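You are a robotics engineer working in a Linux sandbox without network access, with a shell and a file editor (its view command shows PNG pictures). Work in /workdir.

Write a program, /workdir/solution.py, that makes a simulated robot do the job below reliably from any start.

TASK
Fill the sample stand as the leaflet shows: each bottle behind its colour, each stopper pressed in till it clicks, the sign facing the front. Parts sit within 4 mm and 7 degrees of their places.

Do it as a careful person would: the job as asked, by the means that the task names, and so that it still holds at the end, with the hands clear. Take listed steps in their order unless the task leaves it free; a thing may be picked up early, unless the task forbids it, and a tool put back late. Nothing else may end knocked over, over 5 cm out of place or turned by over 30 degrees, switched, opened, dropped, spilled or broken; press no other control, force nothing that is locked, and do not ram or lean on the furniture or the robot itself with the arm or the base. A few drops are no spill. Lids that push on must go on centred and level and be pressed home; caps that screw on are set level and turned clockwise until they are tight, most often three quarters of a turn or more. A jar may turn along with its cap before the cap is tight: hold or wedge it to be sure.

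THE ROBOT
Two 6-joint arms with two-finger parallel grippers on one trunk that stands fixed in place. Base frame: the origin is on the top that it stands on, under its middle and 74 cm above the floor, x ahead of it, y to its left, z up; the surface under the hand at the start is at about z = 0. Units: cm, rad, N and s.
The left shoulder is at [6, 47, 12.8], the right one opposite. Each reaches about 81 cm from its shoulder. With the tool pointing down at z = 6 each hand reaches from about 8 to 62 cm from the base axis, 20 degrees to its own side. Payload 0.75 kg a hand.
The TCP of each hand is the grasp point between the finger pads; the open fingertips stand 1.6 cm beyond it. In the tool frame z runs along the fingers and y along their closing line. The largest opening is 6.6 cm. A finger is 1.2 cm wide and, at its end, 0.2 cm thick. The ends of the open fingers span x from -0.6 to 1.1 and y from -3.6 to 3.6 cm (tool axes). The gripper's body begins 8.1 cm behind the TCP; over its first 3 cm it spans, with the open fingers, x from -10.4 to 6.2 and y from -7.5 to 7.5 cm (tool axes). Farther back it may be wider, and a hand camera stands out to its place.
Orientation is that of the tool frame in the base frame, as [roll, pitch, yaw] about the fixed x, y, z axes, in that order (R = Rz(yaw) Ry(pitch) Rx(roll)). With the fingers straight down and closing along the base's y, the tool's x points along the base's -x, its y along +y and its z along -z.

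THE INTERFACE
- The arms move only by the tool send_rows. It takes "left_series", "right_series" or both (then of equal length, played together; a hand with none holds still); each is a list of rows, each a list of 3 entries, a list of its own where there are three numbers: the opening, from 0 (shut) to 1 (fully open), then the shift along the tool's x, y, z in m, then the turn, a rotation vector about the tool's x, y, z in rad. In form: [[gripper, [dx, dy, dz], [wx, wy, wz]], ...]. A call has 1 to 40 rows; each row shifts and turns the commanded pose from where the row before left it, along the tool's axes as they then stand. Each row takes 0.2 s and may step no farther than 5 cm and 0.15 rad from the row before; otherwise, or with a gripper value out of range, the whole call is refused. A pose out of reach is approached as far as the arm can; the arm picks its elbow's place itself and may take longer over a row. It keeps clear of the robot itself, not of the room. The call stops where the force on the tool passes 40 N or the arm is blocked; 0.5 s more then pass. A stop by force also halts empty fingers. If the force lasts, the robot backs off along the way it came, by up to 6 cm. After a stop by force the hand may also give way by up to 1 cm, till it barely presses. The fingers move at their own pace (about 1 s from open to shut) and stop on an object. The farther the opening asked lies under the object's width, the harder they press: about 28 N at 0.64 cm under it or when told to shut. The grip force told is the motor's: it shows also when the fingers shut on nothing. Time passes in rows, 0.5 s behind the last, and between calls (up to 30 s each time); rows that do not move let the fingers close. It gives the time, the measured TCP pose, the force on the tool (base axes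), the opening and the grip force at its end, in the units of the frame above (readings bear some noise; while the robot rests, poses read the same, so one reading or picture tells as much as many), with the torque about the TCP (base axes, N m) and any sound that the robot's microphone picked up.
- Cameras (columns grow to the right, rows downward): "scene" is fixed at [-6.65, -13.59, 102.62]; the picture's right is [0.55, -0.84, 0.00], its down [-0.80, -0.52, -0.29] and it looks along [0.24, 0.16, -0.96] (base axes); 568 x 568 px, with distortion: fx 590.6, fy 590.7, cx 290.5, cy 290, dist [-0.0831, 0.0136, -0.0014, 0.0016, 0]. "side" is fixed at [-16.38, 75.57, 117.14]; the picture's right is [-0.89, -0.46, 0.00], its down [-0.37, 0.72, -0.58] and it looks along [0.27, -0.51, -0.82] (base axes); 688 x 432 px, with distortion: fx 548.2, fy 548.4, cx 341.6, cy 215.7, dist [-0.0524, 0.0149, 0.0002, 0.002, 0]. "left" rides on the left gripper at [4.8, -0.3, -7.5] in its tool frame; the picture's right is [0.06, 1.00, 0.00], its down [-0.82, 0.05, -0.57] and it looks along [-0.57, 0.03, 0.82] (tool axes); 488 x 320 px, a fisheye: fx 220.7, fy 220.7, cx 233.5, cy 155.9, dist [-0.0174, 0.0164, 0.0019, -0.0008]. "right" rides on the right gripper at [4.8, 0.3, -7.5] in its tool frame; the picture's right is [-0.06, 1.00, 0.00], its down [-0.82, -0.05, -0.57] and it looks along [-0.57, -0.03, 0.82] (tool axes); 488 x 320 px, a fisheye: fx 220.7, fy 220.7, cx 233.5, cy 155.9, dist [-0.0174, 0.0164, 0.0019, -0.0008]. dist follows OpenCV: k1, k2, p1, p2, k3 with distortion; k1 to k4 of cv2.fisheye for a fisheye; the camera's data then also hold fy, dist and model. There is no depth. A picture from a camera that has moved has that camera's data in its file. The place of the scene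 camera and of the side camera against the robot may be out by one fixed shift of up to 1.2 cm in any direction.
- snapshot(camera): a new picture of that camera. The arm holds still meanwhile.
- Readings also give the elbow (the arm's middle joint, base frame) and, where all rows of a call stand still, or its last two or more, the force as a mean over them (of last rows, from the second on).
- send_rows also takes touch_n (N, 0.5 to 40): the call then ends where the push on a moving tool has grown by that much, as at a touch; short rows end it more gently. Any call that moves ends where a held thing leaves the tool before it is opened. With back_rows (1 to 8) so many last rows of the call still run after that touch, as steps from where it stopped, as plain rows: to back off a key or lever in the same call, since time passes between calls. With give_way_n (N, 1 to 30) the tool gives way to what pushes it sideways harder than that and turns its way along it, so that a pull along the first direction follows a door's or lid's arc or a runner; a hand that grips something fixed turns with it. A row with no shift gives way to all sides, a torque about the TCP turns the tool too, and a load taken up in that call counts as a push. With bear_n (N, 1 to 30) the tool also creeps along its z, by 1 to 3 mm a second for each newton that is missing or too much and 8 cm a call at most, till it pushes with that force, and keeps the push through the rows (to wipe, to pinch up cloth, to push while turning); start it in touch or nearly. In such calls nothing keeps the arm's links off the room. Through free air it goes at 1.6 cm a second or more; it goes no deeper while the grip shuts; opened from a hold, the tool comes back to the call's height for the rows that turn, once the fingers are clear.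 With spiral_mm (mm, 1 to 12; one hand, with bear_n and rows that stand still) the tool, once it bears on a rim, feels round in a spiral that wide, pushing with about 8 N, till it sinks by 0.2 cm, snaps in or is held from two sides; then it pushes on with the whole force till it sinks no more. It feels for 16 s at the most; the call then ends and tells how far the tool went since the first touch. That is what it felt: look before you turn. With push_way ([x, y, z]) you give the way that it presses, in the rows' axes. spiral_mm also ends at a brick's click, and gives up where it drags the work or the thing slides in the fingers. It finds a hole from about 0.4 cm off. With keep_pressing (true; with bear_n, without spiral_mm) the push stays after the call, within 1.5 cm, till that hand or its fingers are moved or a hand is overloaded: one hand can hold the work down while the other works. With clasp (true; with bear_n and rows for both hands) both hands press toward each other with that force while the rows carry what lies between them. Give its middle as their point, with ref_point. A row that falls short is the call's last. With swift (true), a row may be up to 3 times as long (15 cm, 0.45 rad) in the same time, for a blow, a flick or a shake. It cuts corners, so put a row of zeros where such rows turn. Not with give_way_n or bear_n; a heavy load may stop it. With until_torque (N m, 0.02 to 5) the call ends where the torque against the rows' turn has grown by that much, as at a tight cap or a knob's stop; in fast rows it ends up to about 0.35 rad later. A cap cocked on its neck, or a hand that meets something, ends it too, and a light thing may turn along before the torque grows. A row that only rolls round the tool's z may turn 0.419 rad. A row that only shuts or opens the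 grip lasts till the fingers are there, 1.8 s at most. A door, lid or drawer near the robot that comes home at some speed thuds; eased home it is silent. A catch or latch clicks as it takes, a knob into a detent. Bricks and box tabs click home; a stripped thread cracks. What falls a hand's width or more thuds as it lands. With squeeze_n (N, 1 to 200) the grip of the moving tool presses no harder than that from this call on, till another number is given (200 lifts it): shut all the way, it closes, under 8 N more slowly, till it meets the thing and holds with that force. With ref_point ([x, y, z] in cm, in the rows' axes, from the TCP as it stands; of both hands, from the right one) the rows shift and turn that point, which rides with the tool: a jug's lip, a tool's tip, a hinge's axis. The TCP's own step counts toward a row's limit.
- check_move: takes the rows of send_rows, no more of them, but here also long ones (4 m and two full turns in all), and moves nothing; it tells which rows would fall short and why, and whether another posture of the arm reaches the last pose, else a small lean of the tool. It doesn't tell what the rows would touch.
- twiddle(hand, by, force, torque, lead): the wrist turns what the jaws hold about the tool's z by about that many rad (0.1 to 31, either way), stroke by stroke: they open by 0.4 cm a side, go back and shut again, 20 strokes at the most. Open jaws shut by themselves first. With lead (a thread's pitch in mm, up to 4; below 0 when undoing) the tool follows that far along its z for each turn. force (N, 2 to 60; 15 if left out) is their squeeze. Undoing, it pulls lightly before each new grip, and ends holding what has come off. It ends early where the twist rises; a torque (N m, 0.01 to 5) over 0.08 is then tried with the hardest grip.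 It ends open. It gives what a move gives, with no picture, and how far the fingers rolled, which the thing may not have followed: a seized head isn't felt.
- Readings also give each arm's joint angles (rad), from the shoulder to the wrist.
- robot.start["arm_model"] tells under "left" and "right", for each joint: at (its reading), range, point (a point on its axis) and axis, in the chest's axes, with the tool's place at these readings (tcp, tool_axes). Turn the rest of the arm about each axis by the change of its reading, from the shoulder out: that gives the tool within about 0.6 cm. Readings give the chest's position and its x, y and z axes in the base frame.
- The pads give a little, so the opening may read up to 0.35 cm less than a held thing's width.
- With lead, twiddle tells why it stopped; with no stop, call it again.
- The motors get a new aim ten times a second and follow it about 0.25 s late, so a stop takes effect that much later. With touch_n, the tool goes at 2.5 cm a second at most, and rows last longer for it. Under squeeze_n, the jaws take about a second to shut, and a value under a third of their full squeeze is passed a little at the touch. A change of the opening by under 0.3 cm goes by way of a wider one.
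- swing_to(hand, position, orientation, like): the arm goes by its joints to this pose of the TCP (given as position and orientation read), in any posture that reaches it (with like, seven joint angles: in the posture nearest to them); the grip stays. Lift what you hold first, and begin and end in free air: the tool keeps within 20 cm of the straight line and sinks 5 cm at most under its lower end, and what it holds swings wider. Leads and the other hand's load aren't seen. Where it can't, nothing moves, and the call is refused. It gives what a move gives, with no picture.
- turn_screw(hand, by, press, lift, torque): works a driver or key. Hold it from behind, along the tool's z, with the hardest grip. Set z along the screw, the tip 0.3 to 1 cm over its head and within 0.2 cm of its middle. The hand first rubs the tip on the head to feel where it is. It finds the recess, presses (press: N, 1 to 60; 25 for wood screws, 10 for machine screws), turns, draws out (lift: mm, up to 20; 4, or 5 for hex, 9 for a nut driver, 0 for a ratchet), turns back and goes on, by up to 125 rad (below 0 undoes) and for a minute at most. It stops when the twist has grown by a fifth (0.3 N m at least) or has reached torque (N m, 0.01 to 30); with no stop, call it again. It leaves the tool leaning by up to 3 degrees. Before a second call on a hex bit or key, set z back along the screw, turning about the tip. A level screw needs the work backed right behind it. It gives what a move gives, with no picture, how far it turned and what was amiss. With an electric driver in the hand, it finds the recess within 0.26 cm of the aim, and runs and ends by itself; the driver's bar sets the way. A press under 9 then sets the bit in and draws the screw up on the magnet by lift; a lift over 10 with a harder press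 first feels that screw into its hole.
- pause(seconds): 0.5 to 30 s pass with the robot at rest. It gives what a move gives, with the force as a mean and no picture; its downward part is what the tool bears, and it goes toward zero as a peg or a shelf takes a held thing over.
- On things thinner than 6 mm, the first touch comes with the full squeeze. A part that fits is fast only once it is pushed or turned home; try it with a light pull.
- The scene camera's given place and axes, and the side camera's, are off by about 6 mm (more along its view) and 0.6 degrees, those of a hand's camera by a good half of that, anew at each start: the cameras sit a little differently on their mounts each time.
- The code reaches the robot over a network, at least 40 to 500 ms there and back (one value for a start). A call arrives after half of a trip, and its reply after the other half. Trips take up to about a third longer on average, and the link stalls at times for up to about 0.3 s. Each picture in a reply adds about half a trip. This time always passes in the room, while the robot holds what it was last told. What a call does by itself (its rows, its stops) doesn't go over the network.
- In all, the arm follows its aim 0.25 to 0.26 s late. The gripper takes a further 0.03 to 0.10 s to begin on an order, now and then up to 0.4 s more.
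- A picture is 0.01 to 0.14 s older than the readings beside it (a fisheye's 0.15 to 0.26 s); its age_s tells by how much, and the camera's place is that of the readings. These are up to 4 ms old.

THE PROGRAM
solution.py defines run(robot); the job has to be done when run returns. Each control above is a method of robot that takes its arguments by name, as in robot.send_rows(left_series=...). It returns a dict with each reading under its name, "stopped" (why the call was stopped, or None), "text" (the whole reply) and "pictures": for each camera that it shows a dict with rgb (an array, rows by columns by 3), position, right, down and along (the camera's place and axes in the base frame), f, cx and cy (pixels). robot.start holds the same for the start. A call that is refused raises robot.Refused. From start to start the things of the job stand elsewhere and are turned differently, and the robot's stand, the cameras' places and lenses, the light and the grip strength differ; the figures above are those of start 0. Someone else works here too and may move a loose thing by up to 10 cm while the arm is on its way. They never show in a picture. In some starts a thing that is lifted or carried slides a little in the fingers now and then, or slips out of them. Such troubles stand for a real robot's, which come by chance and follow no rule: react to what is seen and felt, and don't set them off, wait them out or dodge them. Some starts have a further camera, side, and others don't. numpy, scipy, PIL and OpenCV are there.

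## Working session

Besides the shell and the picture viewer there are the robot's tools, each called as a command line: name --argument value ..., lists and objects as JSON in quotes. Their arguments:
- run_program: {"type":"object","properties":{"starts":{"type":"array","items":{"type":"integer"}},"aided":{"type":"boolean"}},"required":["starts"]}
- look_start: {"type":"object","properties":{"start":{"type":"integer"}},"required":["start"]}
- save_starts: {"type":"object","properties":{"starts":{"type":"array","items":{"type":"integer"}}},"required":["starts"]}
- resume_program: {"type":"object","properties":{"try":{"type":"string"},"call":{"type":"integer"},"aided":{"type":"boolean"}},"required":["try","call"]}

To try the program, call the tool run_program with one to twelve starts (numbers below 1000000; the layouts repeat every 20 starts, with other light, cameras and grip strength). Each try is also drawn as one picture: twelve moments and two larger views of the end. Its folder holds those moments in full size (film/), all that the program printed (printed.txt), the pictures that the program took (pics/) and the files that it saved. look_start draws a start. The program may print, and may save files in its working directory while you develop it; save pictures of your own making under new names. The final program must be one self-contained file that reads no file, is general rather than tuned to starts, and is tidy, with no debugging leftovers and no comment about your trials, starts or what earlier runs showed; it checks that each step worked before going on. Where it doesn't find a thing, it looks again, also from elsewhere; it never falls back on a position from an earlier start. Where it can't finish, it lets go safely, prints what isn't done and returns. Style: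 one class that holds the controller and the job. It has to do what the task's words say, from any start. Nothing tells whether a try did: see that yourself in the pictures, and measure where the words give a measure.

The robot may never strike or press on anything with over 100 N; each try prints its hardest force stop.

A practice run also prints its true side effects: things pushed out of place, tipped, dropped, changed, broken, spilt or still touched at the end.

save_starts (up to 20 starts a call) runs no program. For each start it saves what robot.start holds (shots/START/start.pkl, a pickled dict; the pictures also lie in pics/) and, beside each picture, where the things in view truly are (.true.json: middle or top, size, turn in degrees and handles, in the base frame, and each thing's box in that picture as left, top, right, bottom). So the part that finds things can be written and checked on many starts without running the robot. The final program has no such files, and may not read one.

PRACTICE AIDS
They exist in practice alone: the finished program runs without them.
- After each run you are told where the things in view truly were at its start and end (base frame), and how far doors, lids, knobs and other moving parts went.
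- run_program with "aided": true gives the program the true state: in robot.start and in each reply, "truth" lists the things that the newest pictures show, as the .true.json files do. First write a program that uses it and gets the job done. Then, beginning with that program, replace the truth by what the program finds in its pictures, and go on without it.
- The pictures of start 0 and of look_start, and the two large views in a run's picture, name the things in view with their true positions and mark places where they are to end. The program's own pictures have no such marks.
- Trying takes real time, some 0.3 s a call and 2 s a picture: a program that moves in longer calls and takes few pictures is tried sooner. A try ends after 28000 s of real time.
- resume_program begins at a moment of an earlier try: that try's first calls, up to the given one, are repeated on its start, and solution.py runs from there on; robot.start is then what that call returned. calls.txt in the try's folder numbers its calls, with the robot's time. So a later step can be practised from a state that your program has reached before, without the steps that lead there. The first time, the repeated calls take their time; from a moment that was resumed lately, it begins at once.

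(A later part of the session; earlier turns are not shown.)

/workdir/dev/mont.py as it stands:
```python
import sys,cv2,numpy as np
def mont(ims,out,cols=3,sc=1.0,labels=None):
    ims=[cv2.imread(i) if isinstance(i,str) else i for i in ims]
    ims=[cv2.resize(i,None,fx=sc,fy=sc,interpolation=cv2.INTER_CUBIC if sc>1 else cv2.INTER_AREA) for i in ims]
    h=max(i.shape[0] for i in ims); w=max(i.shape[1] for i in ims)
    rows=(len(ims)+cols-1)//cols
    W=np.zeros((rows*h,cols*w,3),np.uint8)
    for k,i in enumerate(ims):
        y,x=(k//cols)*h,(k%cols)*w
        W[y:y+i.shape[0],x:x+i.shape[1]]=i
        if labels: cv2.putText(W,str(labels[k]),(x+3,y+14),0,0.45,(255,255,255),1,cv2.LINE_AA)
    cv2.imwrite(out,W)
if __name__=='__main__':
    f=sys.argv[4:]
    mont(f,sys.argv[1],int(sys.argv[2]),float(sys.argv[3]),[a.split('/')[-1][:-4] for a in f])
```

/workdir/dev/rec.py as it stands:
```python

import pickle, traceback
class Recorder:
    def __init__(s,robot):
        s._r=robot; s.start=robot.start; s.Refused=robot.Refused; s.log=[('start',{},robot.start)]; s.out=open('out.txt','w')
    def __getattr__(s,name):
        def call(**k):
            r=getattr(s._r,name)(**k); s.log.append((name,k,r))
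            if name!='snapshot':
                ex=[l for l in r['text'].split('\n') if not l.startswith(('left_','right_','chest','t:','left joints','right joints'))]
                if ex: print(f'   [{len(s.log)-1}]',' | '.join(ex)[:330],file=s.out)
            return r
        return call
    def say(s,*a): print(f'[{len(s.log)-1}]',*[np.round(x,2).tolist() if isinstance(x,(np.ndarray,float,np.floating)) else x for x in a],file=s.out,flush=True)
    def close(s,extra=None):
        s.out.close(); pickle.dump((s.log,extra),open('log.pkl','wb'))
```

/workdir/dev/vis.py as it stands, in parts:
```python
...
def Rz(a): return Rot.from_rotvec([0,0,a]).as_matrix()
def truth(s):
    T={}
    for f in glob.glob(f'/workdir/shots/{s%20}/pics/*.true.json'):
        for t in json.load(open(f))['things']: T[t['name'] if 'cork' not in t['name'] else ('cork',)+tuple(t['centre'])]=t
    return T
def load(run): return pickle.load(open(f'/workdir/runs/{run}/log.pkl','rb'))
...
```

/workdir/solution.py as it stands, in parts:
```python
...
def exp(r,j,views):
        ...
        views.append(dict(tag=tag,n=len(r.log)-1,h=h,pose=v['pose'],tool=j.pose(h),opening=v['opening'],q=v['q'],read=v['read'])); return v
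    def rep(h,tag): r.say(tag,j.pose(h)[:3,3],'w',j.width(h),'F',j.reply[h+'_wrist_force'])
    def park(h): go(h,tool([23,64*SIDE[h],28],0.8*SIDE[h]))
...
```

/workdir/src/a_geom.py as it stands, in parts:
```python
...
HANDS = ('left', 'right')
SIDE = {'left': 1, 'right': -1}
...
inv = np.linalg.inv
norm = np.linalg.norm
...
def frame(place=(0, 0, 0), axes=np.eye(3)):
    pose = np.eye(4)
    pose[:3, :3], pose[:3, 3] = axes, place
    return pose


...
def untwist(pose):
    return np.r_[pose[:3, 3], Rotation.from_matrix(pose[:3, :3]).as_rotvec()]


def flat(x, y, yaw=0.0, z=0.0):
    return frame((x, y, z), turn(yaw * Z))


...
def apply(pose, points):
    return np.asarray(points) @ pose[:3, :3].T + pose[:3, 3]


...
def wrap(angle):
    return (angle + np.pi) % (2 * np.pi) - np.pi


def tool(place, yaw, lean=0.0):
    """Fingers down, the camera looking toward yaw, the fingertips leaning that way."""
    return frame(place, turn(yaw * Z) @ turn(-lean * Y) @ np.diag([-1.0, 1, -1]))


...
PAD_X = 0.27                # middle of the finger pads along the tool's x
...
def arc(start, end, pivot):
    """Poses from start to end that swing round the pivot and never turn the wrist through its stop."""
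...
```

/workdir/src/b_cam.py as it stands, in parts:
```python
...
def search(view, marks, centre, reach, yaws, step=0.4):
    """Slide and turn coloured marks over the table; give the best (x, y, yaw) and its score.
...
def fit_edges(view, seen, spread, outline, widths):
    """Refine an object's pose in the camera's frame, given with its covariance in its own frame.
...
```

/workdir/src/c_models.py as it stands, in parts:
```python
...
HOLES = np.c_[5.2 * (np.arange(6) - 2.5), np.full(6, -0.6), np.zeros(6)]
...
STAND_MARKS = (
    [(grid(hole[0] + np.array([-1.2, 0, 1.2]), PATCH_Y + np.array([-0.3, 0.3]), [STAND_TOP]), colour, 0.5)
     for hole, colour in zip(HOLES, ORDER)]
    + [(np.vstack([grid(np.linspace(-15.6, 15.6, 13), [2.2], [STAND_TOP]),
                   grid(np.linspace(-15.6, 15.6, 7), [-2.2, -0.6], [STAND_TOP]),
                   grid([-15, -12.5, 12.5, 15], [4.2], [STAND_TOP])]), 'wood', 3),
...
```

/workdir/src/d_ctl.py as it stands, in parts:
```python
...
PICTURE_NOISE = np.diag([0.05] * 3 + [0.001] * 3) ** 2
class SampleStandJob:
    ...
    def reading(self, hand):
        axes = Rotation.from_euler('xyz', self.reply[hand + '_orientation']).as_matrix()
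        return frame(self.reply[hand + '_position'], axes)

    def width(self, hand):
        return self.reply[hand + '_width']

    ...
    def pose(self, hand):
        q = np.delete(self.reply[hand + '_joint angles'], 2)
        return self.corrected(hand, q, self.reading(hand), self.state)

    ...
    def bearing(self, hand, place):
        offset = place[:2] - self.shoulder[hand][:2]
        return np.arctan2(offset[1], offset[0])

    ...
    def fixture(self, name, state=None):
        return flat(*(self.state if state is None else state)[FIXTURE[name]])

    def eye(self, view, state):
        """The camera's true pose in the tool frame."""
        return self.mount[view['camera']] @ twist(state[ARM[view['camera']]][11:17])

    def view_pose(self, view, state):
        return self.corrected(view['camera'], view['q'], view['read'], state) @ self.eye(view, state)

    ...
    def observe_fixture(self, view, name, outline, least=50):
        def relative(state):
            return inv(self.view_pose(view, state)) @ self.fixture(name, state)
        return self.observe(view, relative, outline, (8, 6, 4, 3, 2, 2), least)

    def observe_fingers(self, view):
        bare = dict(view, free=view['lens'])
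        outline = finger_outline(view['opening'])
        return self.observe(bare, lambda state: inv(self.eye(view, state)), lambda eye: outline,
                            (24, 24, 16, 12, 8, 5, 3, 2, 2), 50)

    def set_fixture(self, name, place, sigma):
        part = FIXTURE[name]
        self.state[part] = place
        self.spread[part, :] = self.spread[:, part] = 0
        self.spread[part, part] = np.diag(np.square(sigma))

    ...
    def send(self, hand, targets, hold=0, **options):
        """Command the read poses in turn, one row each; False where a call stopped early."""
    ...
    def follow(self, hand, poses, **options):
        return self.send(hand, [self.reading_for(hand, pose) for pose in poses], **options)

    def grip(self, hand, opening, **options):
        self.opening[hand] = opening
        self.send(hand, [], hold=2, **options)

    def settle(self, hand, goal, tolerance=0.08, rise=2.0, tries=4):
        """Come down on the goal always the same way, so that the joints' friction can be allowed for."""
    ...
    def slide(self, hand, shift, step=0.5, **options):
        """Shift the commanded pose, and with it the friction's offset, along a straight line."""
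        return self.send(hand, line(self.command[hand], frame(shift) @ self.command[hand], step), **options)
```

View /workdir/v/a.png

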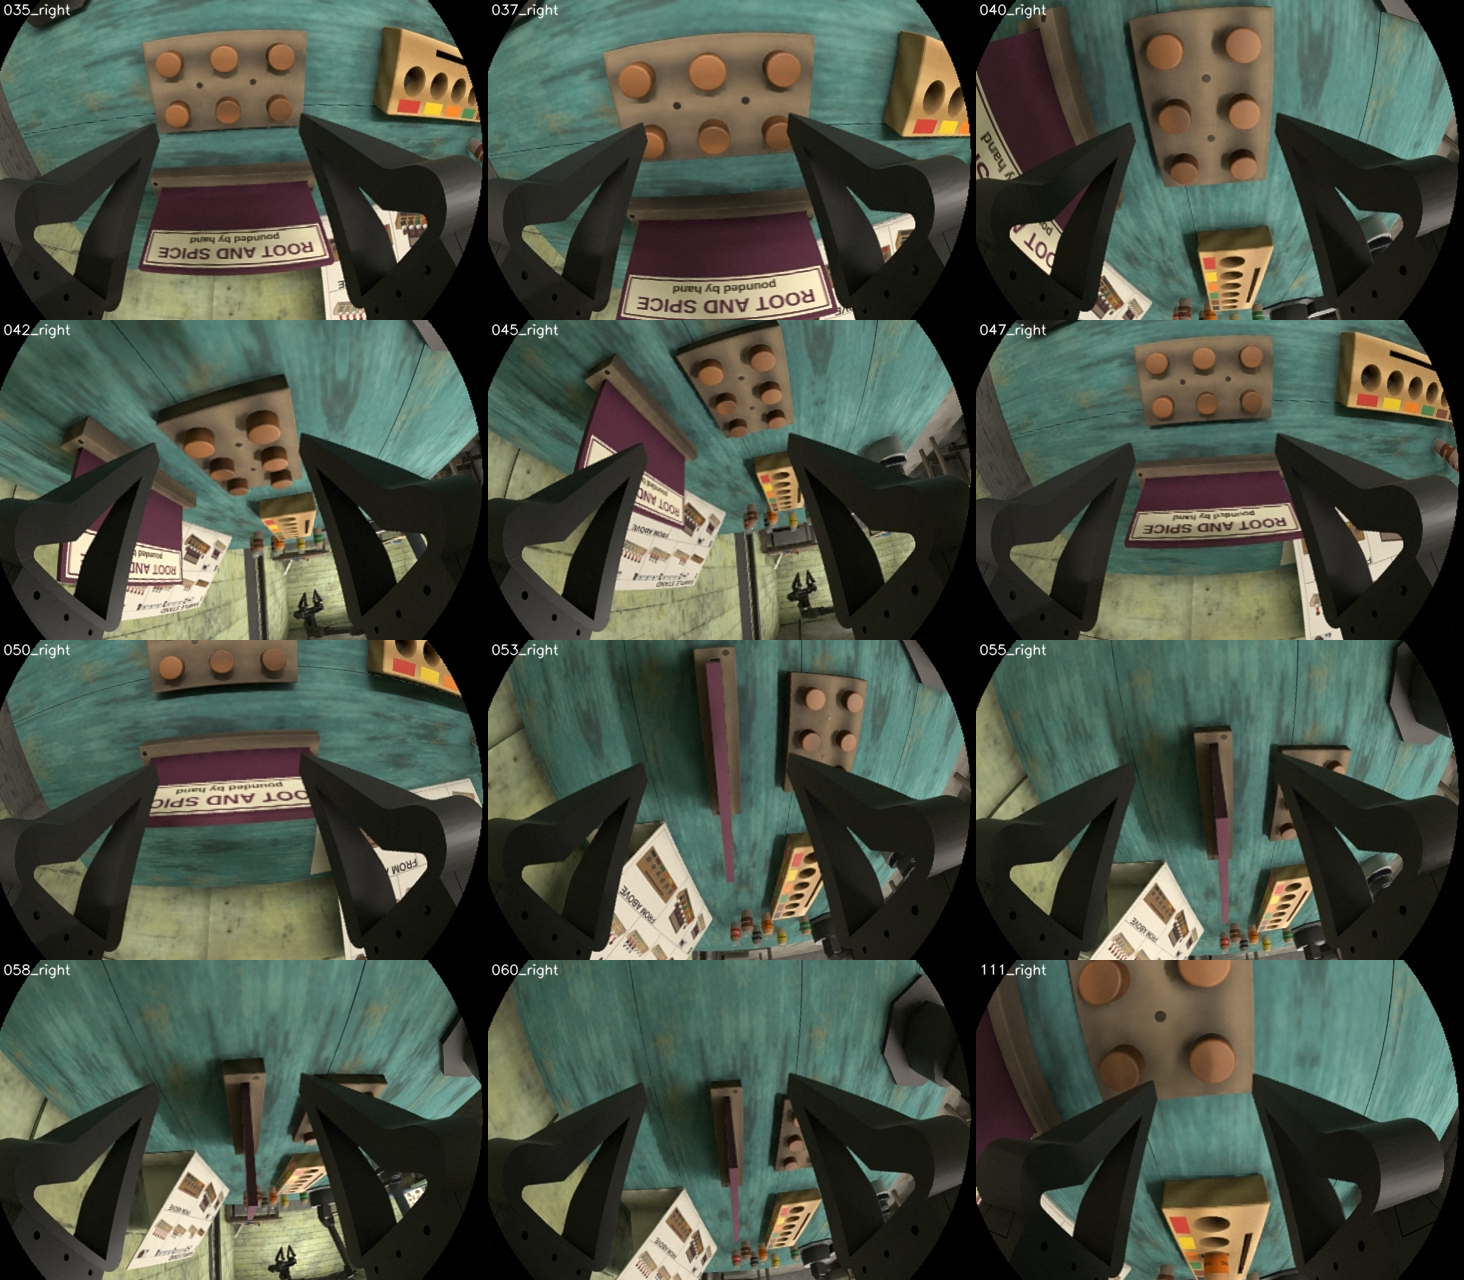

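View /workdir/v/b.png

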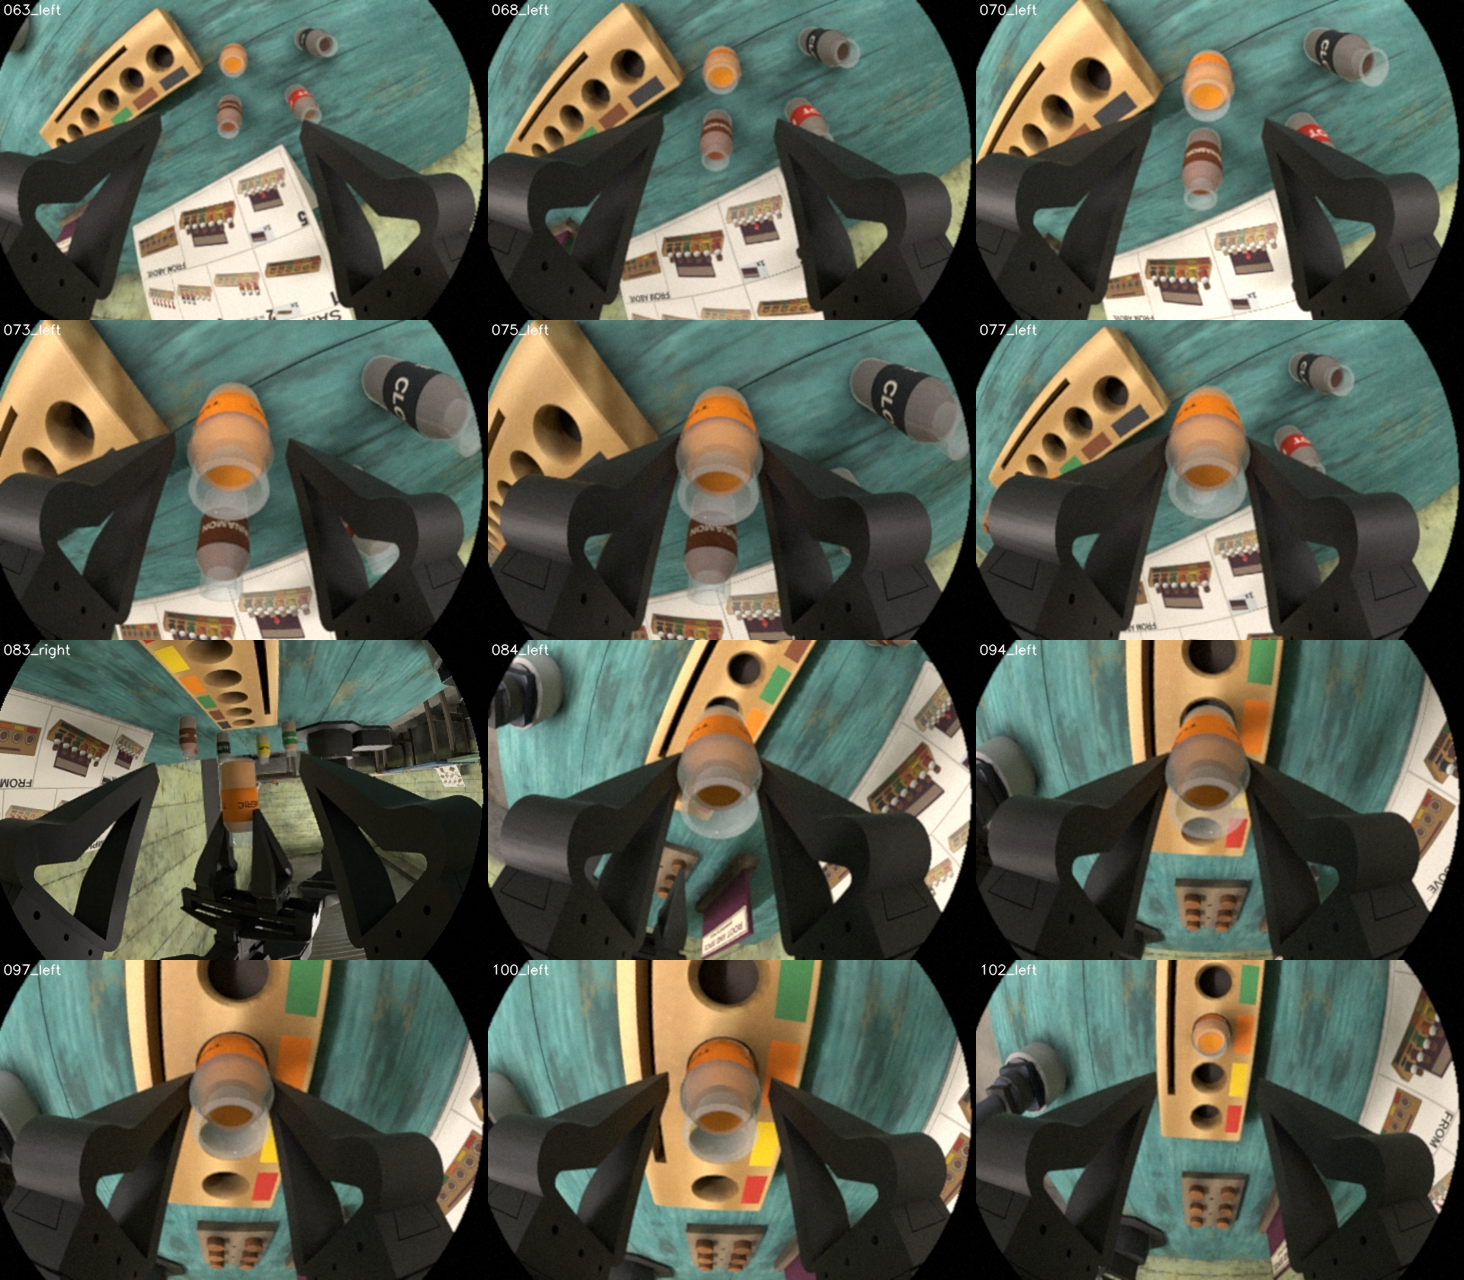

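View /workdir/v/c.png

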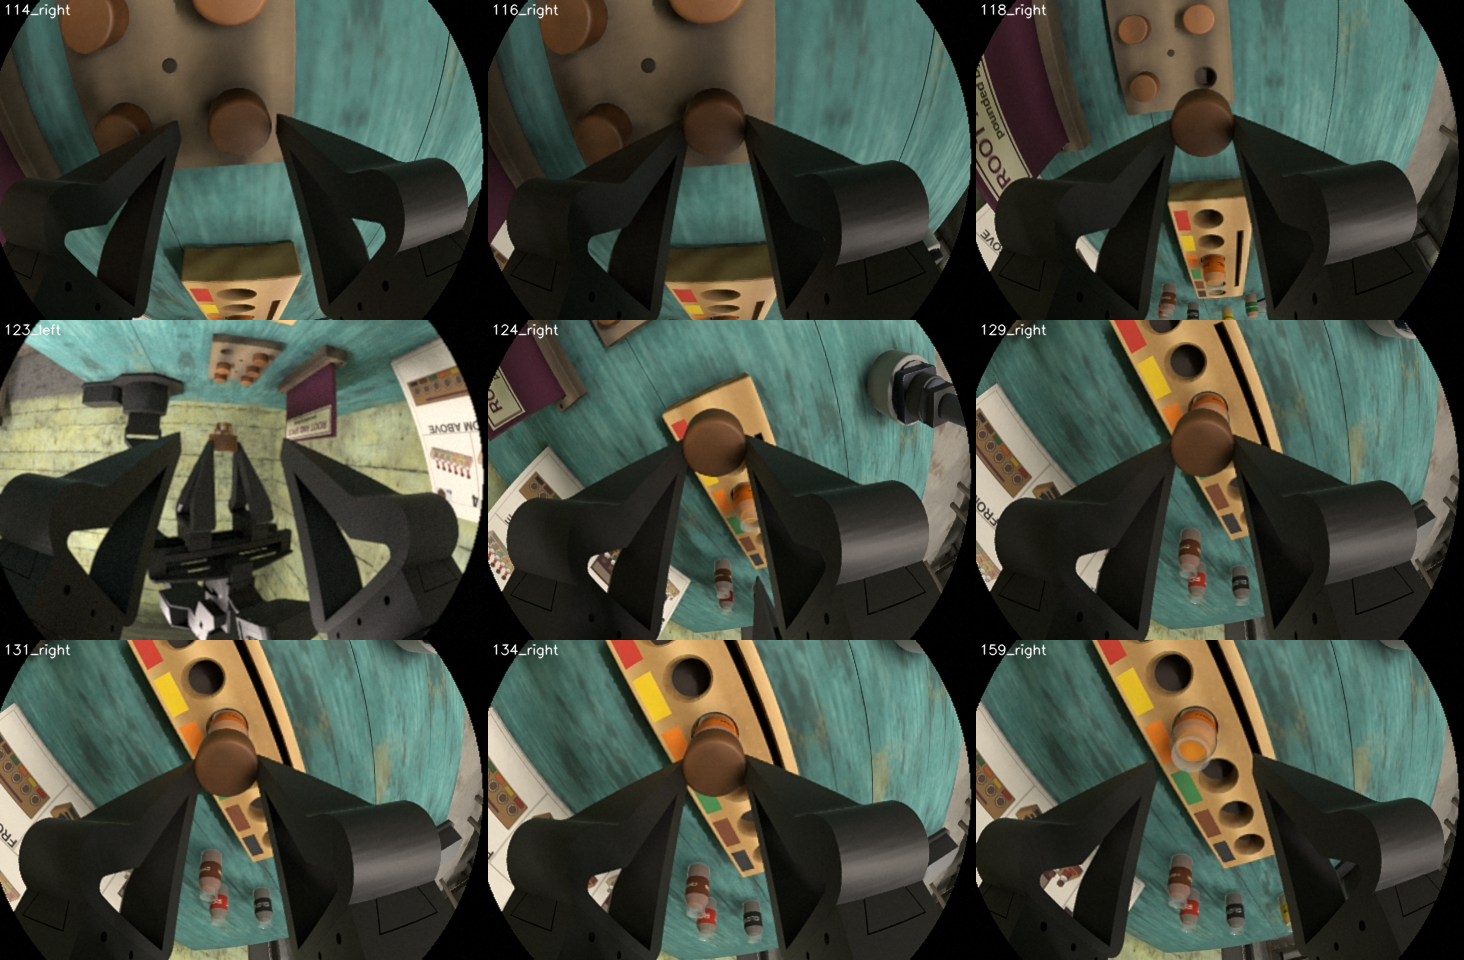

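```bash
cd /workdir && python3 - <<'E'
import cv2,sys
sys.path.insert(0,'dev')
from mont import mont
P='runs/005_start18/pics/'
def c(n,x,y,w=45,s=5,g=1.0):
    im=cv2.imread(P+n+'.png'); im=im[max(y-w,0):y+w,x-w:x+w]
    return cv2.resize(cv2.convertScaleAbs(im,alpha=g),(450,450),interpolation=cv2.INTER_CUBIC)
mont([c('123_left',224,118,25),c('083_right',240,155,45),c('118_right',228,100,65,g=1.4),c('073_left',230,130,75),c('159_right',220,100,45),c('042_right',215,130,65,g=1.3)],'v/a.png',3)
E
```

```text
(no output)
```

View /workdir/v/a.png

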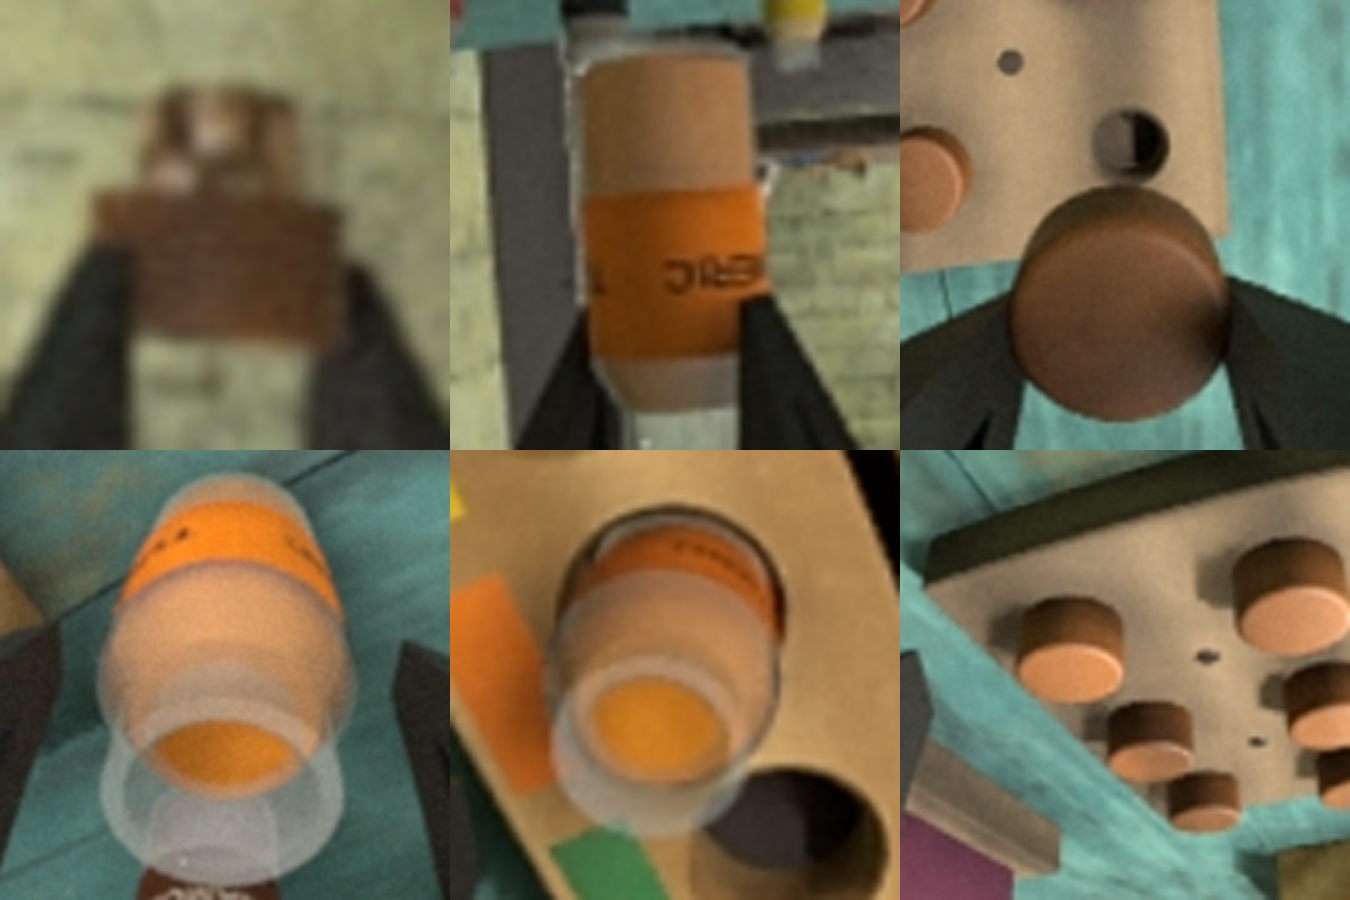

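```bash
cd /workdir && cat runs/005_start18/out.txt | cut -c1-260 | head -80; python3 - <<'E'
import pickle
log,(views,state)=pickle.load(open('runs/005_start18/log.pkl','rb'))
for t in log[0][2]['truth']: print(t)
print([(v['tag'],v['n']) for v in views])
E
```

```text
[3] fingers True
[6] fingers True
[8] coarse [26.0, 6.0, 1.6] 0.75
[9] stand cal True [26.0, 8.4, 1.55]
[11] stand cal True [26.0, 8.4, 1.55]
[13] stand cal True [26.0, 8.4, 1.56]
[15] stand cal True [26.0, 8.4, 1.55]
[15] left [-0.05, 0.17, 0.05, -0.97, 3.1, -3.73] [0.73, -0.17, -0.09, 0.0, 0.0, 0.21, -0.12, 0.01, -0.0, 0.0, -0.0]
[18] coarse [26.0, 8.4, 1.5] 0.800000011920929
[19] stand cal True [26.0, 8.4, 1.55]
[21] stand cal True [26.0, 8.4, 1.55]
[23] stand cal True [26.0, 8.4, 1.55]
[25] stand cal True [26.0, 8.4, 1.55]
[25] right [0.32, 0.21, -0.65, -3.86, -0.55, -4.46] [-1.44, 0.14, -0.34, 0.01, -0.0, 0.35, -0.15, 0.1, -0.0, 0.0, 0.0]
[53] hover [32.25, 28.9, 17.11] w 5.2 F [0.8, 0.0, 1.6]
[55] hover [32.36, 28.93, 11.98] w 5.2 F [1.0, -0.5, 2.3]
[57] at [32.36, 28.88, 5.95] w 5.2 F [-0.6, -0.7, 1.9]
[58] closed [32.26, 28.95, 5.78] w 3.26 F [0.6, -0.2, 3.1]
[61] lifted [32.13, 29.07, 15.83] w 3.26 F [0.1, -0.7, -3.3]
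[62] [([32.0, 29.2, 13.9], 1)]
[75] stand over True [26.0, 8.4, 1.56]
[75] over [26.57, 5.31, 11.48] w 3.26 F [0.3, -0.9, 0.6]
[76] [26.56, 5.79, 0.0] [([26.7, 5.8, 9.4], 0)]
   [77] stopped in row 16 (left hand): the force on the tool changed by as much as was asked; the commanded pose now lies on the row's line, as far along as the tool got
[77] touch [26.45, 5.45, 7.59] w 3.26 F [0.8, -0.3, 1.7]
[79] [([26.6, 5.9, 5.5], 0)]
[83] stand in True [26.0, 8.4, 1.56]
[84] [([26.5, 5.9, 5.5], 0)]
[91] hover [25.23, -21.26, 7.41] w 4.39 F [0.8, 1.3, 1.5]
[93] at [25.27, -21.1, 3.83] w 4.39 F [-0.3, 1.3, 1.6]
[94] closed [24.9, -21.0, 3.69] w 2.5 F [-3.1, 0.7, 7.8]
[97] lifted [24.98, -21.72, 14.72] w 2.5 F [-0.1, 0.5, -3.1]
[98] [([25.4, -22.1, 13.1], 1), ([30.8, -21.5, 2.0], 0), ([25.2, -27.0, 2.0], 0), ([30.8, -27.0, 2.0], 0), ([25.2, -32.5, 2.0], 0), ([30.8, -32.5, 2.0], 0)]
[107] stand cover True [26.0, 8.4, 1.56]
   [108] right hand out of reach, approached as far as the arm can: row 1 (row 1: the arm is stretched; short by 1.3 cm and 0.0 rad)
[109] stand cover True [26.0, 8.4, 1.56]
[109] over [25.63, 4.71, 16.4] w 2.5 F [0.3, -1.8, 0.4]
[110] [26.56, 5.79, 0.0] [([25.7, 4.2, 14.8], 1), ([30.8, -21.5, 2.0], 0), ([25.2, -27.0, 2.0], 0), ([30.8, -27.0, 2.0], 0), ([25.2, -32.5, 2.0], 0), ([30.8, -32.5, 2.0], 0)]
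   [111] stopped in row 5 (right hand): the force on the tool changed by as much as was asked; the commanded pose now lies on the row's line, as far along as the tool got
[111] touch [25.79, 5.04, 14.01] w 2.5 F [3.3, 9.4, 1.6]
[114] [([25.8, 4.5, 12.4], 0), ([30.8, -21.5, 2.0], 0), ([25.2, -27.0, 2.0], 0), ([30.8, -27.0, 2.0], 0), ([25.2, -32.5, 2.0], 0), ([30.8, -32.5, 2.0], 0)] [([26.5, 5.9, 5.5], 0)]
[115] bear6 [25.74, 4.95, 12.46] w 2.5 F [4.2, 7.7, 6.7]
[118] [([25.8, 4.5, 10.9], 1)] [([26.5, 5.9, 5.5], 0)]
[119] bear10 [25.73, 5.0, 12.44] w 2.5 F [2.0, 5.4, 10.8]
[122] [([25.8, 4.6, 10.9], 2)] [([26.6, 5.9, 5.5], 0)]
[123] bear15 [25.7, 5.06, 12.44] w 2.5 F [1.6, 3.7, 15.7]
[126] [([25.8, 4.7, 10.8], 4)] [([26.6, 5.9, 5.5], 0)]
[127] bear20 [25.7, 5.24, 12.43] w 2.5 F [1.1, 2.2, 21.4]
[130] [([25.8, 4.9, 10.8], 5)] [([26.6, 5.9, 5.5], 0)]
[131] bear26 [25.79, 5.59, 11.67] w 2.54 F [1.8, 2.3, 25.9]
[134] [([25.9, 5.1, 10.8], 1)] [([26.6, 5.9, 5.5], 1)]
[139] [([5.5, -1.7, 1.3], 59), ([30.8, -21.5, 2.0], 0), ([25.2, -27.0, 2.0], 0), ([30.8, -27.0, 2.0], 0), ([25.2, -32.5, 2.0], 0), ([30.8, -32.5, 2.0], 0)] [([26.6, 5.9, 5.5], 0)]
{'name': 'sample stand', 'centre': [26.0, 8.4, 2.0], 'size': [33.0, 10.4, 4.0], 'yaw': 89.0, 'tilt': 0, 'foot_top_z': [0.0, 4.0]}
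{'name': 'root bottle', 'centre': [41.9, 34.2, 4.1], 'size': [3.4, 3.4, 8.2], 'yaw': 24.0, 'tilt': 0, 'foot_top_z': [0.0, 8.2]}
{'name': 'ginger bottle', 'centre': [25.1, 45.5, 4.1], 'size': [3.4, 3.4, 8.2], 'yaw': -30.0, 'tilt': 0, 'foot_top_z': [0.0, 8.2]}
{'name': 'turmeric bottle', 'centre': [32.1, 29.1, 4.1], 'size': [3.4, 3.4, 8.2], 'yaw': -36.0, 'tilt': 0, 'foot_top_z': [0.0, 8.2]}
{'name': 'galangal bottle', 'centre': [18.3, 36.3, 4.1], 'size': [3.4, 3.4, 8.2], 'yaw': -5.0, 'tilt': 0, 'foot_top_z': [0.0, 8.2]}
{'name': 'cinnamon bottle', 'centre': [38.4, 24.7, 4.1], 'size': [3.4, 3.4, 8.2], 'yaw': 41.0, 'tilt': 0, 'foot_top_z': [0.0, 8.2]}
{'name': 'clove bottle', 'centre': [34.8, 39.3, 4.1], 'size': [3.4, 3.4, 8.2], 'yaw': 12.0, 'tilt': 0, 'foot_top_z': [0.0, 8.2]}
{'name': 'market sign', 'centre': [42.0, -27.0, 7.7], 'size': [20.0, 0.8, 14.5], 'yaw': -90.0, 'tilt': 0, 'foot_top_z': [0.4, 14.9]}
{'name': 'cork stopper', 'centre': [25.2, -21.5, 2.0], 'size': [2.7, 2.7, 2.6], 'yaw': -90.0, 'tilt': 0, 'foot_top_z': [0.7, 3.3]}
{'name': 'cork stopper', 'centre': [30.8, -21.5, 2.0], 'size': [2.7, 2.7, 2.6], 'yaw': -90.0, 'tilt': 0, 'foot_top_z': [0.7, 3.3]}
{'name': 'cork stopper', 'centre': [25.2, -27.0, 2.0], 'size': [2.7, 2.7, 2.6], 'yaw': -90.0, 'tilt': 0, 'foot_top_z': [0.7, 3.3]}
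{'name': 'cork stopper', 'centre': [30.8, -27.0, 2.0], 'size': [2.7, 2.7, 2.6], 'yaw': -90.0, 'tilt': 0, 'foot_top_z': [0.7, 3.3]}
{'name': 'cork stopper', 'centre': [25.2, -32.5, 2.0], 'size': [2.7, 2.7, 2.6], 'yaw': -90.0, 'tilt': 0, 'foot_top_z': [0.7, 3.3]}
{'name': 'cork stopper', 'centre': [30.8, -32.5, 2.0], 'size': [2.7, 2.7, 2.6], 'yaw': -90.0, 'tilt': 0, 'foot_top_z': [0.7, 3.3]}
{'name': 'stand leaflet', 'centre': [60.1, 8.6, 13.3], 'size': [42.0, 19.3, 26.5], 'yaw': -85.0, 'tilt': 0, 'foot_top_z': [0.0, 26.5]}
[('cal', 9), ('cal', 11), ('cal', 13), ('cal', 15), ('cal', 19), ('cal', 21), ('cal', 23), ('cal', 25), ('tray', 27), ('tray', 29), ('tray', 31), ('tray', 33), ('tray', 35), ('tray', 37), ('tray', 39), ('tray', 41), ('tray', 43), ('tray', 45), ('tray', 47), ('bot', 49), ('bot', 53), ('bot', 55), ('bot', 57), ('held', 59), ('held', 61), ('side', 66), ('held', 67), ('over', 75), ('in', 78), ('in', 81), ('in', 83), ('cork', 91), ('cork', 93), ('cheld', 95), ('cheld', 97), ('side', 102), ('cheld', 103), ('cover', 107), ('cover', 109), ('cin', 112), ('cin', 116), ('cin', 120), ('cin', 124), ('cin', 128), ('cin', 132), ('cdone', 137)]
```

```bash
cd /workdir && cat > dev/lay.py <<'E'
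import sys; sys.path.insert(0,'dev')
from vis import *
for s in range(20):
    T=truth(s); st=T['sample stand']; R=Rz(np.radians(st['yaw']))[:2,:2]; c=np.array(st['centre'][:2])
    H=np.array([c+R@[5.2*(i-2.5),-.6] for i in range(6)]); sl=c+R@[0,3.61]
    o=f"{s:2d} c={c} yaw={st['yaw']:5.0f} "
    for sh in ([6,47],[6,-47]):
        d=np.linalg.norm(H-sh,axis=1); v=sl-sh; a=np.degrees(np.arccos(abs(v@R[:,0])/np.linalg.norm(v)))
        o+=f"| holes {d[0]:.0f}..{d[5]:.0f} slot {np.linalg.norm(v):.0f} ang {a:2.0f} "
    print(o,'sign',T['market sign']['centre'][:2])
E
python3 dev/lay.py
```

```text
 0 c=[22.5  5.5] yaw= -115 | holes 36..54 slot 47 ang 50 | holes 68..42 slot 55 ang  4  sign [32.0, -27.0]
 1 c=[29.7  1.1] yaw=  -96 | holes 41..63 slot 54 ang 37 | holes 66..41 slot 55 ang 24  sign [42.0, -27.0]
 2 c=[28.9  1. ] yaw=   -5 | holes 47..60 slot 48 ang 56 | holes 50..59 slot 57 ang 71  sign [47.0, -32.0]
 3 c=[30.7  2.4] yaw=  130 | holes 64..38 slot 52 ang 15 | holes 52..62 slot 52 ang 65  sign [47.0, -32.0]
 4 c=[37.1 -1.3] yaw=   48 | holes 63..56 slot 54 ang 74 | holes 42..68 slot 56 ang 11  sign [47.0, -32.0]
 5 c=[28.6  6.7] yaw=   -4 | holes 41..55 slot 43 ang 54 | holes 55..63 slot 62 ang 72  sign [47.0, -22.0]
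 6 c=[33.4  2.4] yaw=   48 | holes 58..51 slot 49 ang 72 | holes 44..69 slot 57 ang 16  sign [47.0, -32.0]
 7 c=[27.3 13.9] yaw=  -86 | holes 28..51 slot 41 ang 33 | holes 76..53 slot 66 ang 26  sign [42.0, -17.0]
 8 c=[25.8  5.8] yaw=  -97 | holes 35..57 slot 48 ang 36 | holes 69..44 slot 57 ang 17  sign [37.0, -22.0]
 9 c=[ 30.7 -11.7] yaw=  144 | holes 75..53 slot 66 ang 34 | holes 45..46 slot 39 ang 89  sign [42.0, -37.0]
10 c=[31.9 17.4] yaw=   19 | holes 37..46 slot 36 ang 66 | holes 61..78 slot 72 ang 51  sign [47.0, -17.0]
11 c=[30.1  2.7] yaw= -147 | holes 51..52 slot 54 ang 86 | holes 67..45 slot 53 ang 28  sign [47.0, -32.0]
12 c=[35.4  7.8] yaw=   24 | holes 48..54 slot 45 ang 76 | holes 52..73 slot 64 ang 40  sign [47.0, -27.0]
13 c=[27.1 -2. ] yaw=  -96 | holes 42..65 slot 55 ang 33 | holes 62..37 slot 51 ang 23  sign [37.0, -37.0]
14 c=[35.1  9.6] yaw= -105 | holes 40..56 slot 50 ang 55 | holes 76..51 slot 65 ang 15  sign [47.0, -22.0]
15 c=[29.9 17.1] yaw= -133 | holes 38..42 slot 42 ang 82 | holes 81..57 slot 67 ang 20  sign [47.0, -17.0]
16 c=[30.7 -0.6] yaw=  -85 | holes 42..66 slot 55 ang 26 | holes 64..42 slot 55 ang 36  sign [37.0, -32.0]
17 c=[35.6  4.4] yaw= -111 | holes 45..60 slot 55 ang 58 | holes 72..46 slot 60 ang 12  sign [47.0, -27.0]
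18 c=[26.   8.4] yaw=   89 | holes 55..33 slot 42 ang 24 | holes 47..71 slot 58 ang 15  sign [42.0, -27.0]
19 c=[24.6 -3.3] yaw=  -99 | holes 42..65 slot 55 ang 33 | holes 60..35 slot 48 ang 18  sign [37.0, -32.0]
```

```bash
cd /workdir && cat > dev/base.py <<'E'
class Lab:
    def __init__(s,r,j,views):
        s.r,s.j,s.views=r,j,views; s.T={t['name']:t for t in r.start['truth']}
        s.corks=[np.array(t['centre']) for t in r.start['truth'] if 'cork' in t['name']]
    def truth(s,name,h='scene',near=None):
        L=[t for t in s.r.snapshot(camera=h)['truth'] if name in t['name']]
        if near is not None: L.sort(key=lambda t:norm(np.array(t['centre'])-near))
        return L[0] if L else None
    def go(s,h,P): j=s.j; return j.follow(h,arc(j.pose(h),P,j.shoulder[h]),hold=1)
    def look(s,h,tag,stand=False):
        j=s.j; v=j.look(h)
        if stand: j.observe_fixture(v,'stand',stand_outline)
        s.views.append(dict(tag=tag,n=len(s.r.log)-1,h=h,pose=v['pose'],tool=j.pose(h),opening=v['opening'],q=v['q'],read=v['read'],state=j.state.copy())); return v
    def rep(s,h,tag,name=None):
        j=s.j; t=s.truth(name,h,j.pose(h)[:3,3]) if name else None
        s.r.say(tag,j.pose(h)[:3,3],'w',j.width(h),'F',j.reply[h+'_wrist_force'],*([t['centre'],t['yaw'],t['tilt']] if t else [])); return t
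    def park(s,h): s.go(h,tool([23,64*SIDE[h],28],0.8*SIDE[h]))
    def G(s,p,z,yaw,lean=0): return tool([p[0],p[1],z],yaw,lean)@frame(-PAD_X*X)
    def calibrate(s):
        j=s.j; r=s.r; rad=np.radians
        st=s.T['sample stand']; j.set_fixture('stand',[*st['centre'][:2],rad(st['yaw'])],[.03,.03,.005])
        for h in HANDS:
            P=j.pose(h); s.go(h,tool([P[0,3]-3,P[1,3],27],0)); s.park(h); j.observe_fingers(j.look(h))
        for h in HANDS:
            c=np.array(st['centre']); b=j.bearing(h,c)
            for k,(dy,lean,z,back) in enumerate([(0,0.1,24,6),(.9,0,20,6),(-.9,0,20,6),(0,.45,17,6)]):
                s.go(h,tool([c[0]-back*np.cos(b),c[1]-back*np.sin(b),z],b+dy,lean))
                if k==0:
                    v=j.look(h); p,sc=search(v,STAND_MARKS,c,6,j.state[36]+np.arange(-3,4)*.05)
                    v0=inv(v['pose'])@flat(*p)
                    f=fit_edges(v,v0,np.diag([1,1,1,.07,.07,.07])**2,stand_outline,(10,8,6,4,3,2,2))
                    rel=lambda x:inv(j.view_pose(v,x))@j.fixture('stand',x)
                    for it in range(3):
                        S=np.array([untwist(inv(rel(j.state))@rel(j.state+1e-4*d))*1e4 for d in np.eye(43)]).T
                        j.state=j.state+j.spread@S.T@inv(S@j.spread@S.T+PICTURE_NOISE)@untwist(inv(rel(j.state))@f['seen'])
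                s.look(h,'cal',True)
            s.go(h,tool([24,30*SIDE[h],28],-0.7*SIDE[h])); s.park(h)
    def bottle(s,name,i):
        j=s.j; h='left'; G=s.G; b=np.array(s.truth(name)['centre']); yaw=j.bearing(h,b)
        s.go(h,G(b,22,yaw)); s.look(h,'bot'); j.grip(h,5.0); j.settle(h,G(b,11.5,yaw)); s.look(h,'bot')
        j.slide(h,(5.9-j.pose(h)[2,3])*Z); j.grip(h,0); s.look(h,'held'); j.slide(h,12*Z,1.5)
        hole=apply(j.fixture('stand'),HOLES[i]); yaw=j.bearing(h,hole); a=wrap(2*(j.state[36]-yaw))/2; yaw+=a
        s.go(h,G(hole,19,yaw)); goal=G(hole,11.2,yaw); s.look(h,'over',True)
        for k in range(2):
            j.settle(h,goal); s.look(h,'over',True); t=s.truth(name,h); goal=frame(np.r_[hole[:2]-t['centre'][:2],0])@goal
        j.slide(h,-5*Z,0.3,touch_n=4); s.rep(h,'seated',name); j.grip(h,4.6); j.slide(h,12*Z,1.0); s.look(h,'in',True)
E
cat > dev/e5.py <<'E'
def exp(r,j,views):
    L=Lab(r,j,views); L.calibrate(); G=L.G
    names=['root','ginger','turmeric','galangal']
    for i,n in enumerate(names): L.bottle(n,i)
    L.go('left',tool([24,30,28],-0.7)); L.park('left')
    h='right'
    for i,(n,off) in enumerate(zip(names,(0,.2,.35,.5))):
        b=L.corks[i]; yaw=1.57
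        L.go(h,G(b,20,yaw)); j.grip(h,4.4); goal=G(b,7.5,yaw); j.settle(h,goal); L.look(h,'cork')
        j.slide(h,(3.6-j.pose(h)[2,3])*Z); L.rep(h,'at','cork'); j.grip(h,0); L.rep(h,'closed','cork'); L.look(h,'cheld'); j.slide(h,15*Z,1.5); L.rep(h,'lifted','cork'); L.look(h,'cheld')
        bt=np.array(L.truth(n)['centre']); yaw=j.bearing(h,bt); r.say('BOTTLE',bt,'offset',off)
        L.go(h,G(bt,19,yaw,0)); L.look(h,'cover',True); goal=G(bt,13.3,yaw); want=bt[:2]+[off,0]
        for k in range(3):
            j.settle(h,goal); L.look(h,'cover',True); t=L.truth('cork',h,goal[:3,3]); goal=frame(np.r_[want-t['centre'][:2],0])@goal
        L.rep(h,'over','cork')
        j.slide(h,-3.5*Z,0.2,touch_n=3); t=L.rep(h,'touch','cork'); L.look(h,'cin')
        for F in (5,8,12,16,20,26):
            j.send(h,[],hold=6,bear_n=F,**({'spiral_mm':5} if F==12 and t['centre'][2]>10.6 else {})); t=L.rep(h,f'bear{F}','cork')
        r.say(L.truth(n,h)['centre'],L.truth('sample',h)['centre']); L.look(h,'cin')
        j.command[h]=j.reading(h); j.grip(h,4.4); j.slide(h,8*Z,1.0); L.look(h,'cdone',True); L.rep(h,'done','cork')
E
cat src/a_geom.py src/b_cam.py src/c_models.py src/d_ctl.py dev/rec.py dev/base.py dev/e5.py > solution.py
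```

```text
(no output)
```

run_program --starts '[2]' --aided true

```text
start 2: the program crashed; ended at 0 s after 0 calls; force stops 0; side effects: none; picture: runs/006_start2/film.png
truly, at the start (base frame, cm): sample stand middle [28.9, 1.0, 2.0], turned -5.0 degrees; root bottle middle [27.6, 46.4, 4.1], turned 3.0 degrees; ginger bottle middle [28.9, 39.0, 4.1], turned 9.0 degrees; turmeric bottle middle [29.0, 12.4, 4.1], turned 34.0 degrees; galangal bottle middle [21.3, 25.2, 4.1], turned -13.0 degrees; cinnamon bottle middle [41.3, 16.6, 4.1], turned -168.0 degrees; clove bottle middle [48.0, 34.2, 4.1], turned -9.0 degrees; market sign middle [47.0, -32.0, 7.7], turned -90.0 degrees; cork stopper middle [30.2, -26.5, 2.0], turned -90.0 degrees; cork stopper middle [35.8, -26.5, 2.0], turned -90.0 degrees; cork stopper middle [30.2, -32.0, 2.0], turned -90.0 degrees; cork stopper middle [35.8, -32.0, 2.0], turned -90.0 degrees; cork stopper middle [30.2, -37.5, 2.0], turned -90.0 degrees; cork stopper middle [35.8, -37.5, 2.0], turned -90.0 degrees; stand leaflet middle [64.3, -2.9, 13.3], turned -86.0 degrees
truly, at the end (base frame, cm): sample stand middle [28.9, 1.0, 2.0], turned -5.0 degrees; root bottle middle [27.6, 46.4, 4.1], turned 3.0 degrees; ginger bottle middle [28.9, 39.0, 4.1], turned 9.0 degrees; turmeric bottle middle [29.0, 12.4, 4.1], turned 34.0 degrees; galangal bottle middle [21.3, 25.2, 4.1], turned -13.0 degrees; cinnamon bottle middle [41.3, 16.6, 4.1], turned -168.0 degrees; clove bottle middle [48.0, 34.2, 4.1], turned -9.0 degrees; market sign middle [47.0, -32.0, 7.7], turned -90.0 degrees; cork stopper middle [30.2, -26.5, 2.0], turned -90.0 degrees; cork stopper middle [35.8, -26.5, 2.0], turned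 -90.0 degrees; cork stopper middle [30.2, -32.0, 2.0], turned -90.0 degrees; cork stopper middle [35.8, -32.0, 2.0], turned -90.0 degrees; cork stopper middle [30.2, -37.5, 2.0], turned -90.0 degrees; cork stopper middle [35.8, -37.5, 2.0], turned -90.0 degrees; stand leaflet middle [64.3, -2.9, 13.3], turned -86.0 degrees
Traceback (most recent call last):
KeyError: 'run'
```

```bash
cd /workdir && head -5 dev/e4.py >> dev/base.py && tail -7 dev/base.py && cat src/a_geom.py src/b_cam.py src/c_models.py src/d_ctl.py dev/rec.py dev/base.py dev/e5.py > solution.py && python3 -c "import runpy; runpy.run_path('solution.py')['run']"
```

```text
            j.settle(h,goal); s.look(h,'over',True); t=s.truth(name,h); goal=frame(np.r_[hole[:2]-t['centre'][:2],0])@goal
        j.slide(h,-5*Z,0.3,touch_n=4); s.rep(h,'seated',name); j.grip(h,4.6); j.slide(h,12*Z,1.0); s.look(h,'in',True)
def run(robot):
    r=Recorder(robot); j=SampleStandJob(r); views=[]
    try: exp(r,j,views)
    except Exception: r.say(traceback.format_exc())
    r.close((views,j.state))
```

run_program --starts '[2]' --aided true

```text
start 2: the program ran to its end; ended at 537 s after 360 calls; force stops 0; side effects: none; picture: runs/007_start2/film.png
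truly, at the start (base frame, cm): sample stand middle [28.9, 1.0, 2.0], turned -5.0 degrees; root bottle middle [27.6, 46.4, 4.1], turned 3.0 degrees; ginger bottle middle [28.9, 39.0, 4.1], turned 9.0 degrees; turmeric bottle middle [29.0, 12.4, 4.1], turned 34.0 degrees; galangal bottle middle [21.3, 25.2, 4.1], turned -13.0 degrees; cinnamon bottle middle [41.3, 16.6, 4.1], turned -168.0 degrees; clove bottle middle [48.0, 34.2, 4.1], turned -9.0 degrees; market sign middle [47.0, -32.0, 7.7], turned -90.0 degrees; cork stopper middle [30.2, -26.5, 2.0], turned -90.0 degrees; cork stopper middle [35.8, -26.5, 2.0], turned -90.0 degrees; cork stopper middle [30.2, -32.0, 2.0], turned -90.0 degrees; cork stopper middle [35.8, -32.0, 2.0], turned -90.0 degrees; cork stopper middle [30.2, -37.5, 2.0], turned -90.0 degrees; cork stopper middle [35.8, -37.5, 2.0], turned -90.0 degrees; stand leaflet middle [64.3, -2.9, 13.3], turned -86.0 degrees
truly, at the end (base frame, cm): sample stand middle [29.0, 1.0, 2.0], turned -5.0 degrees; root bottle middle [16.0, 1.5, 5.5], turned 1.0 degrees; ginger bottle middle [21.1, 1.0, 5.5], turned 30.0 degrees; turmeric bottle middle [26.3, 0.6, 5.5], turned 79.0 degrees; galangal bottle middle [31.5, 0.2, 5.5], turned 42.0 degrees; cinnamon bottle middle [41.3, 16.6, 4.1], turned -168.0 degrees; clove bottle middle [48.0, 34.2, 4.1], turned -9.0 degrees; market sign middle [47.0, -32.0, 7.7], turned -90.0 degrees; cork stopper middle [16.0, 1.5, 9.8], turned -101.0 degrees; cork stopper middle [21.1, 1.0, 9.8], turned -110.0 degrees; cork stopper middle [26.3, 0.6, 9.8], turned -114.0 degrees; cork stopper middle [31.5, 0.2, 9.8], turned -125.0 degrees; cork stopper middle [30.2, -37.5, 2.0], turned -90.0 degrees; cork stopper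 middle [35.8, -37.5, 2.0], turned -90.0 degrees; stand leaflet middle [64.3, -2.9, 13.3], turned -86.0 degrees
```

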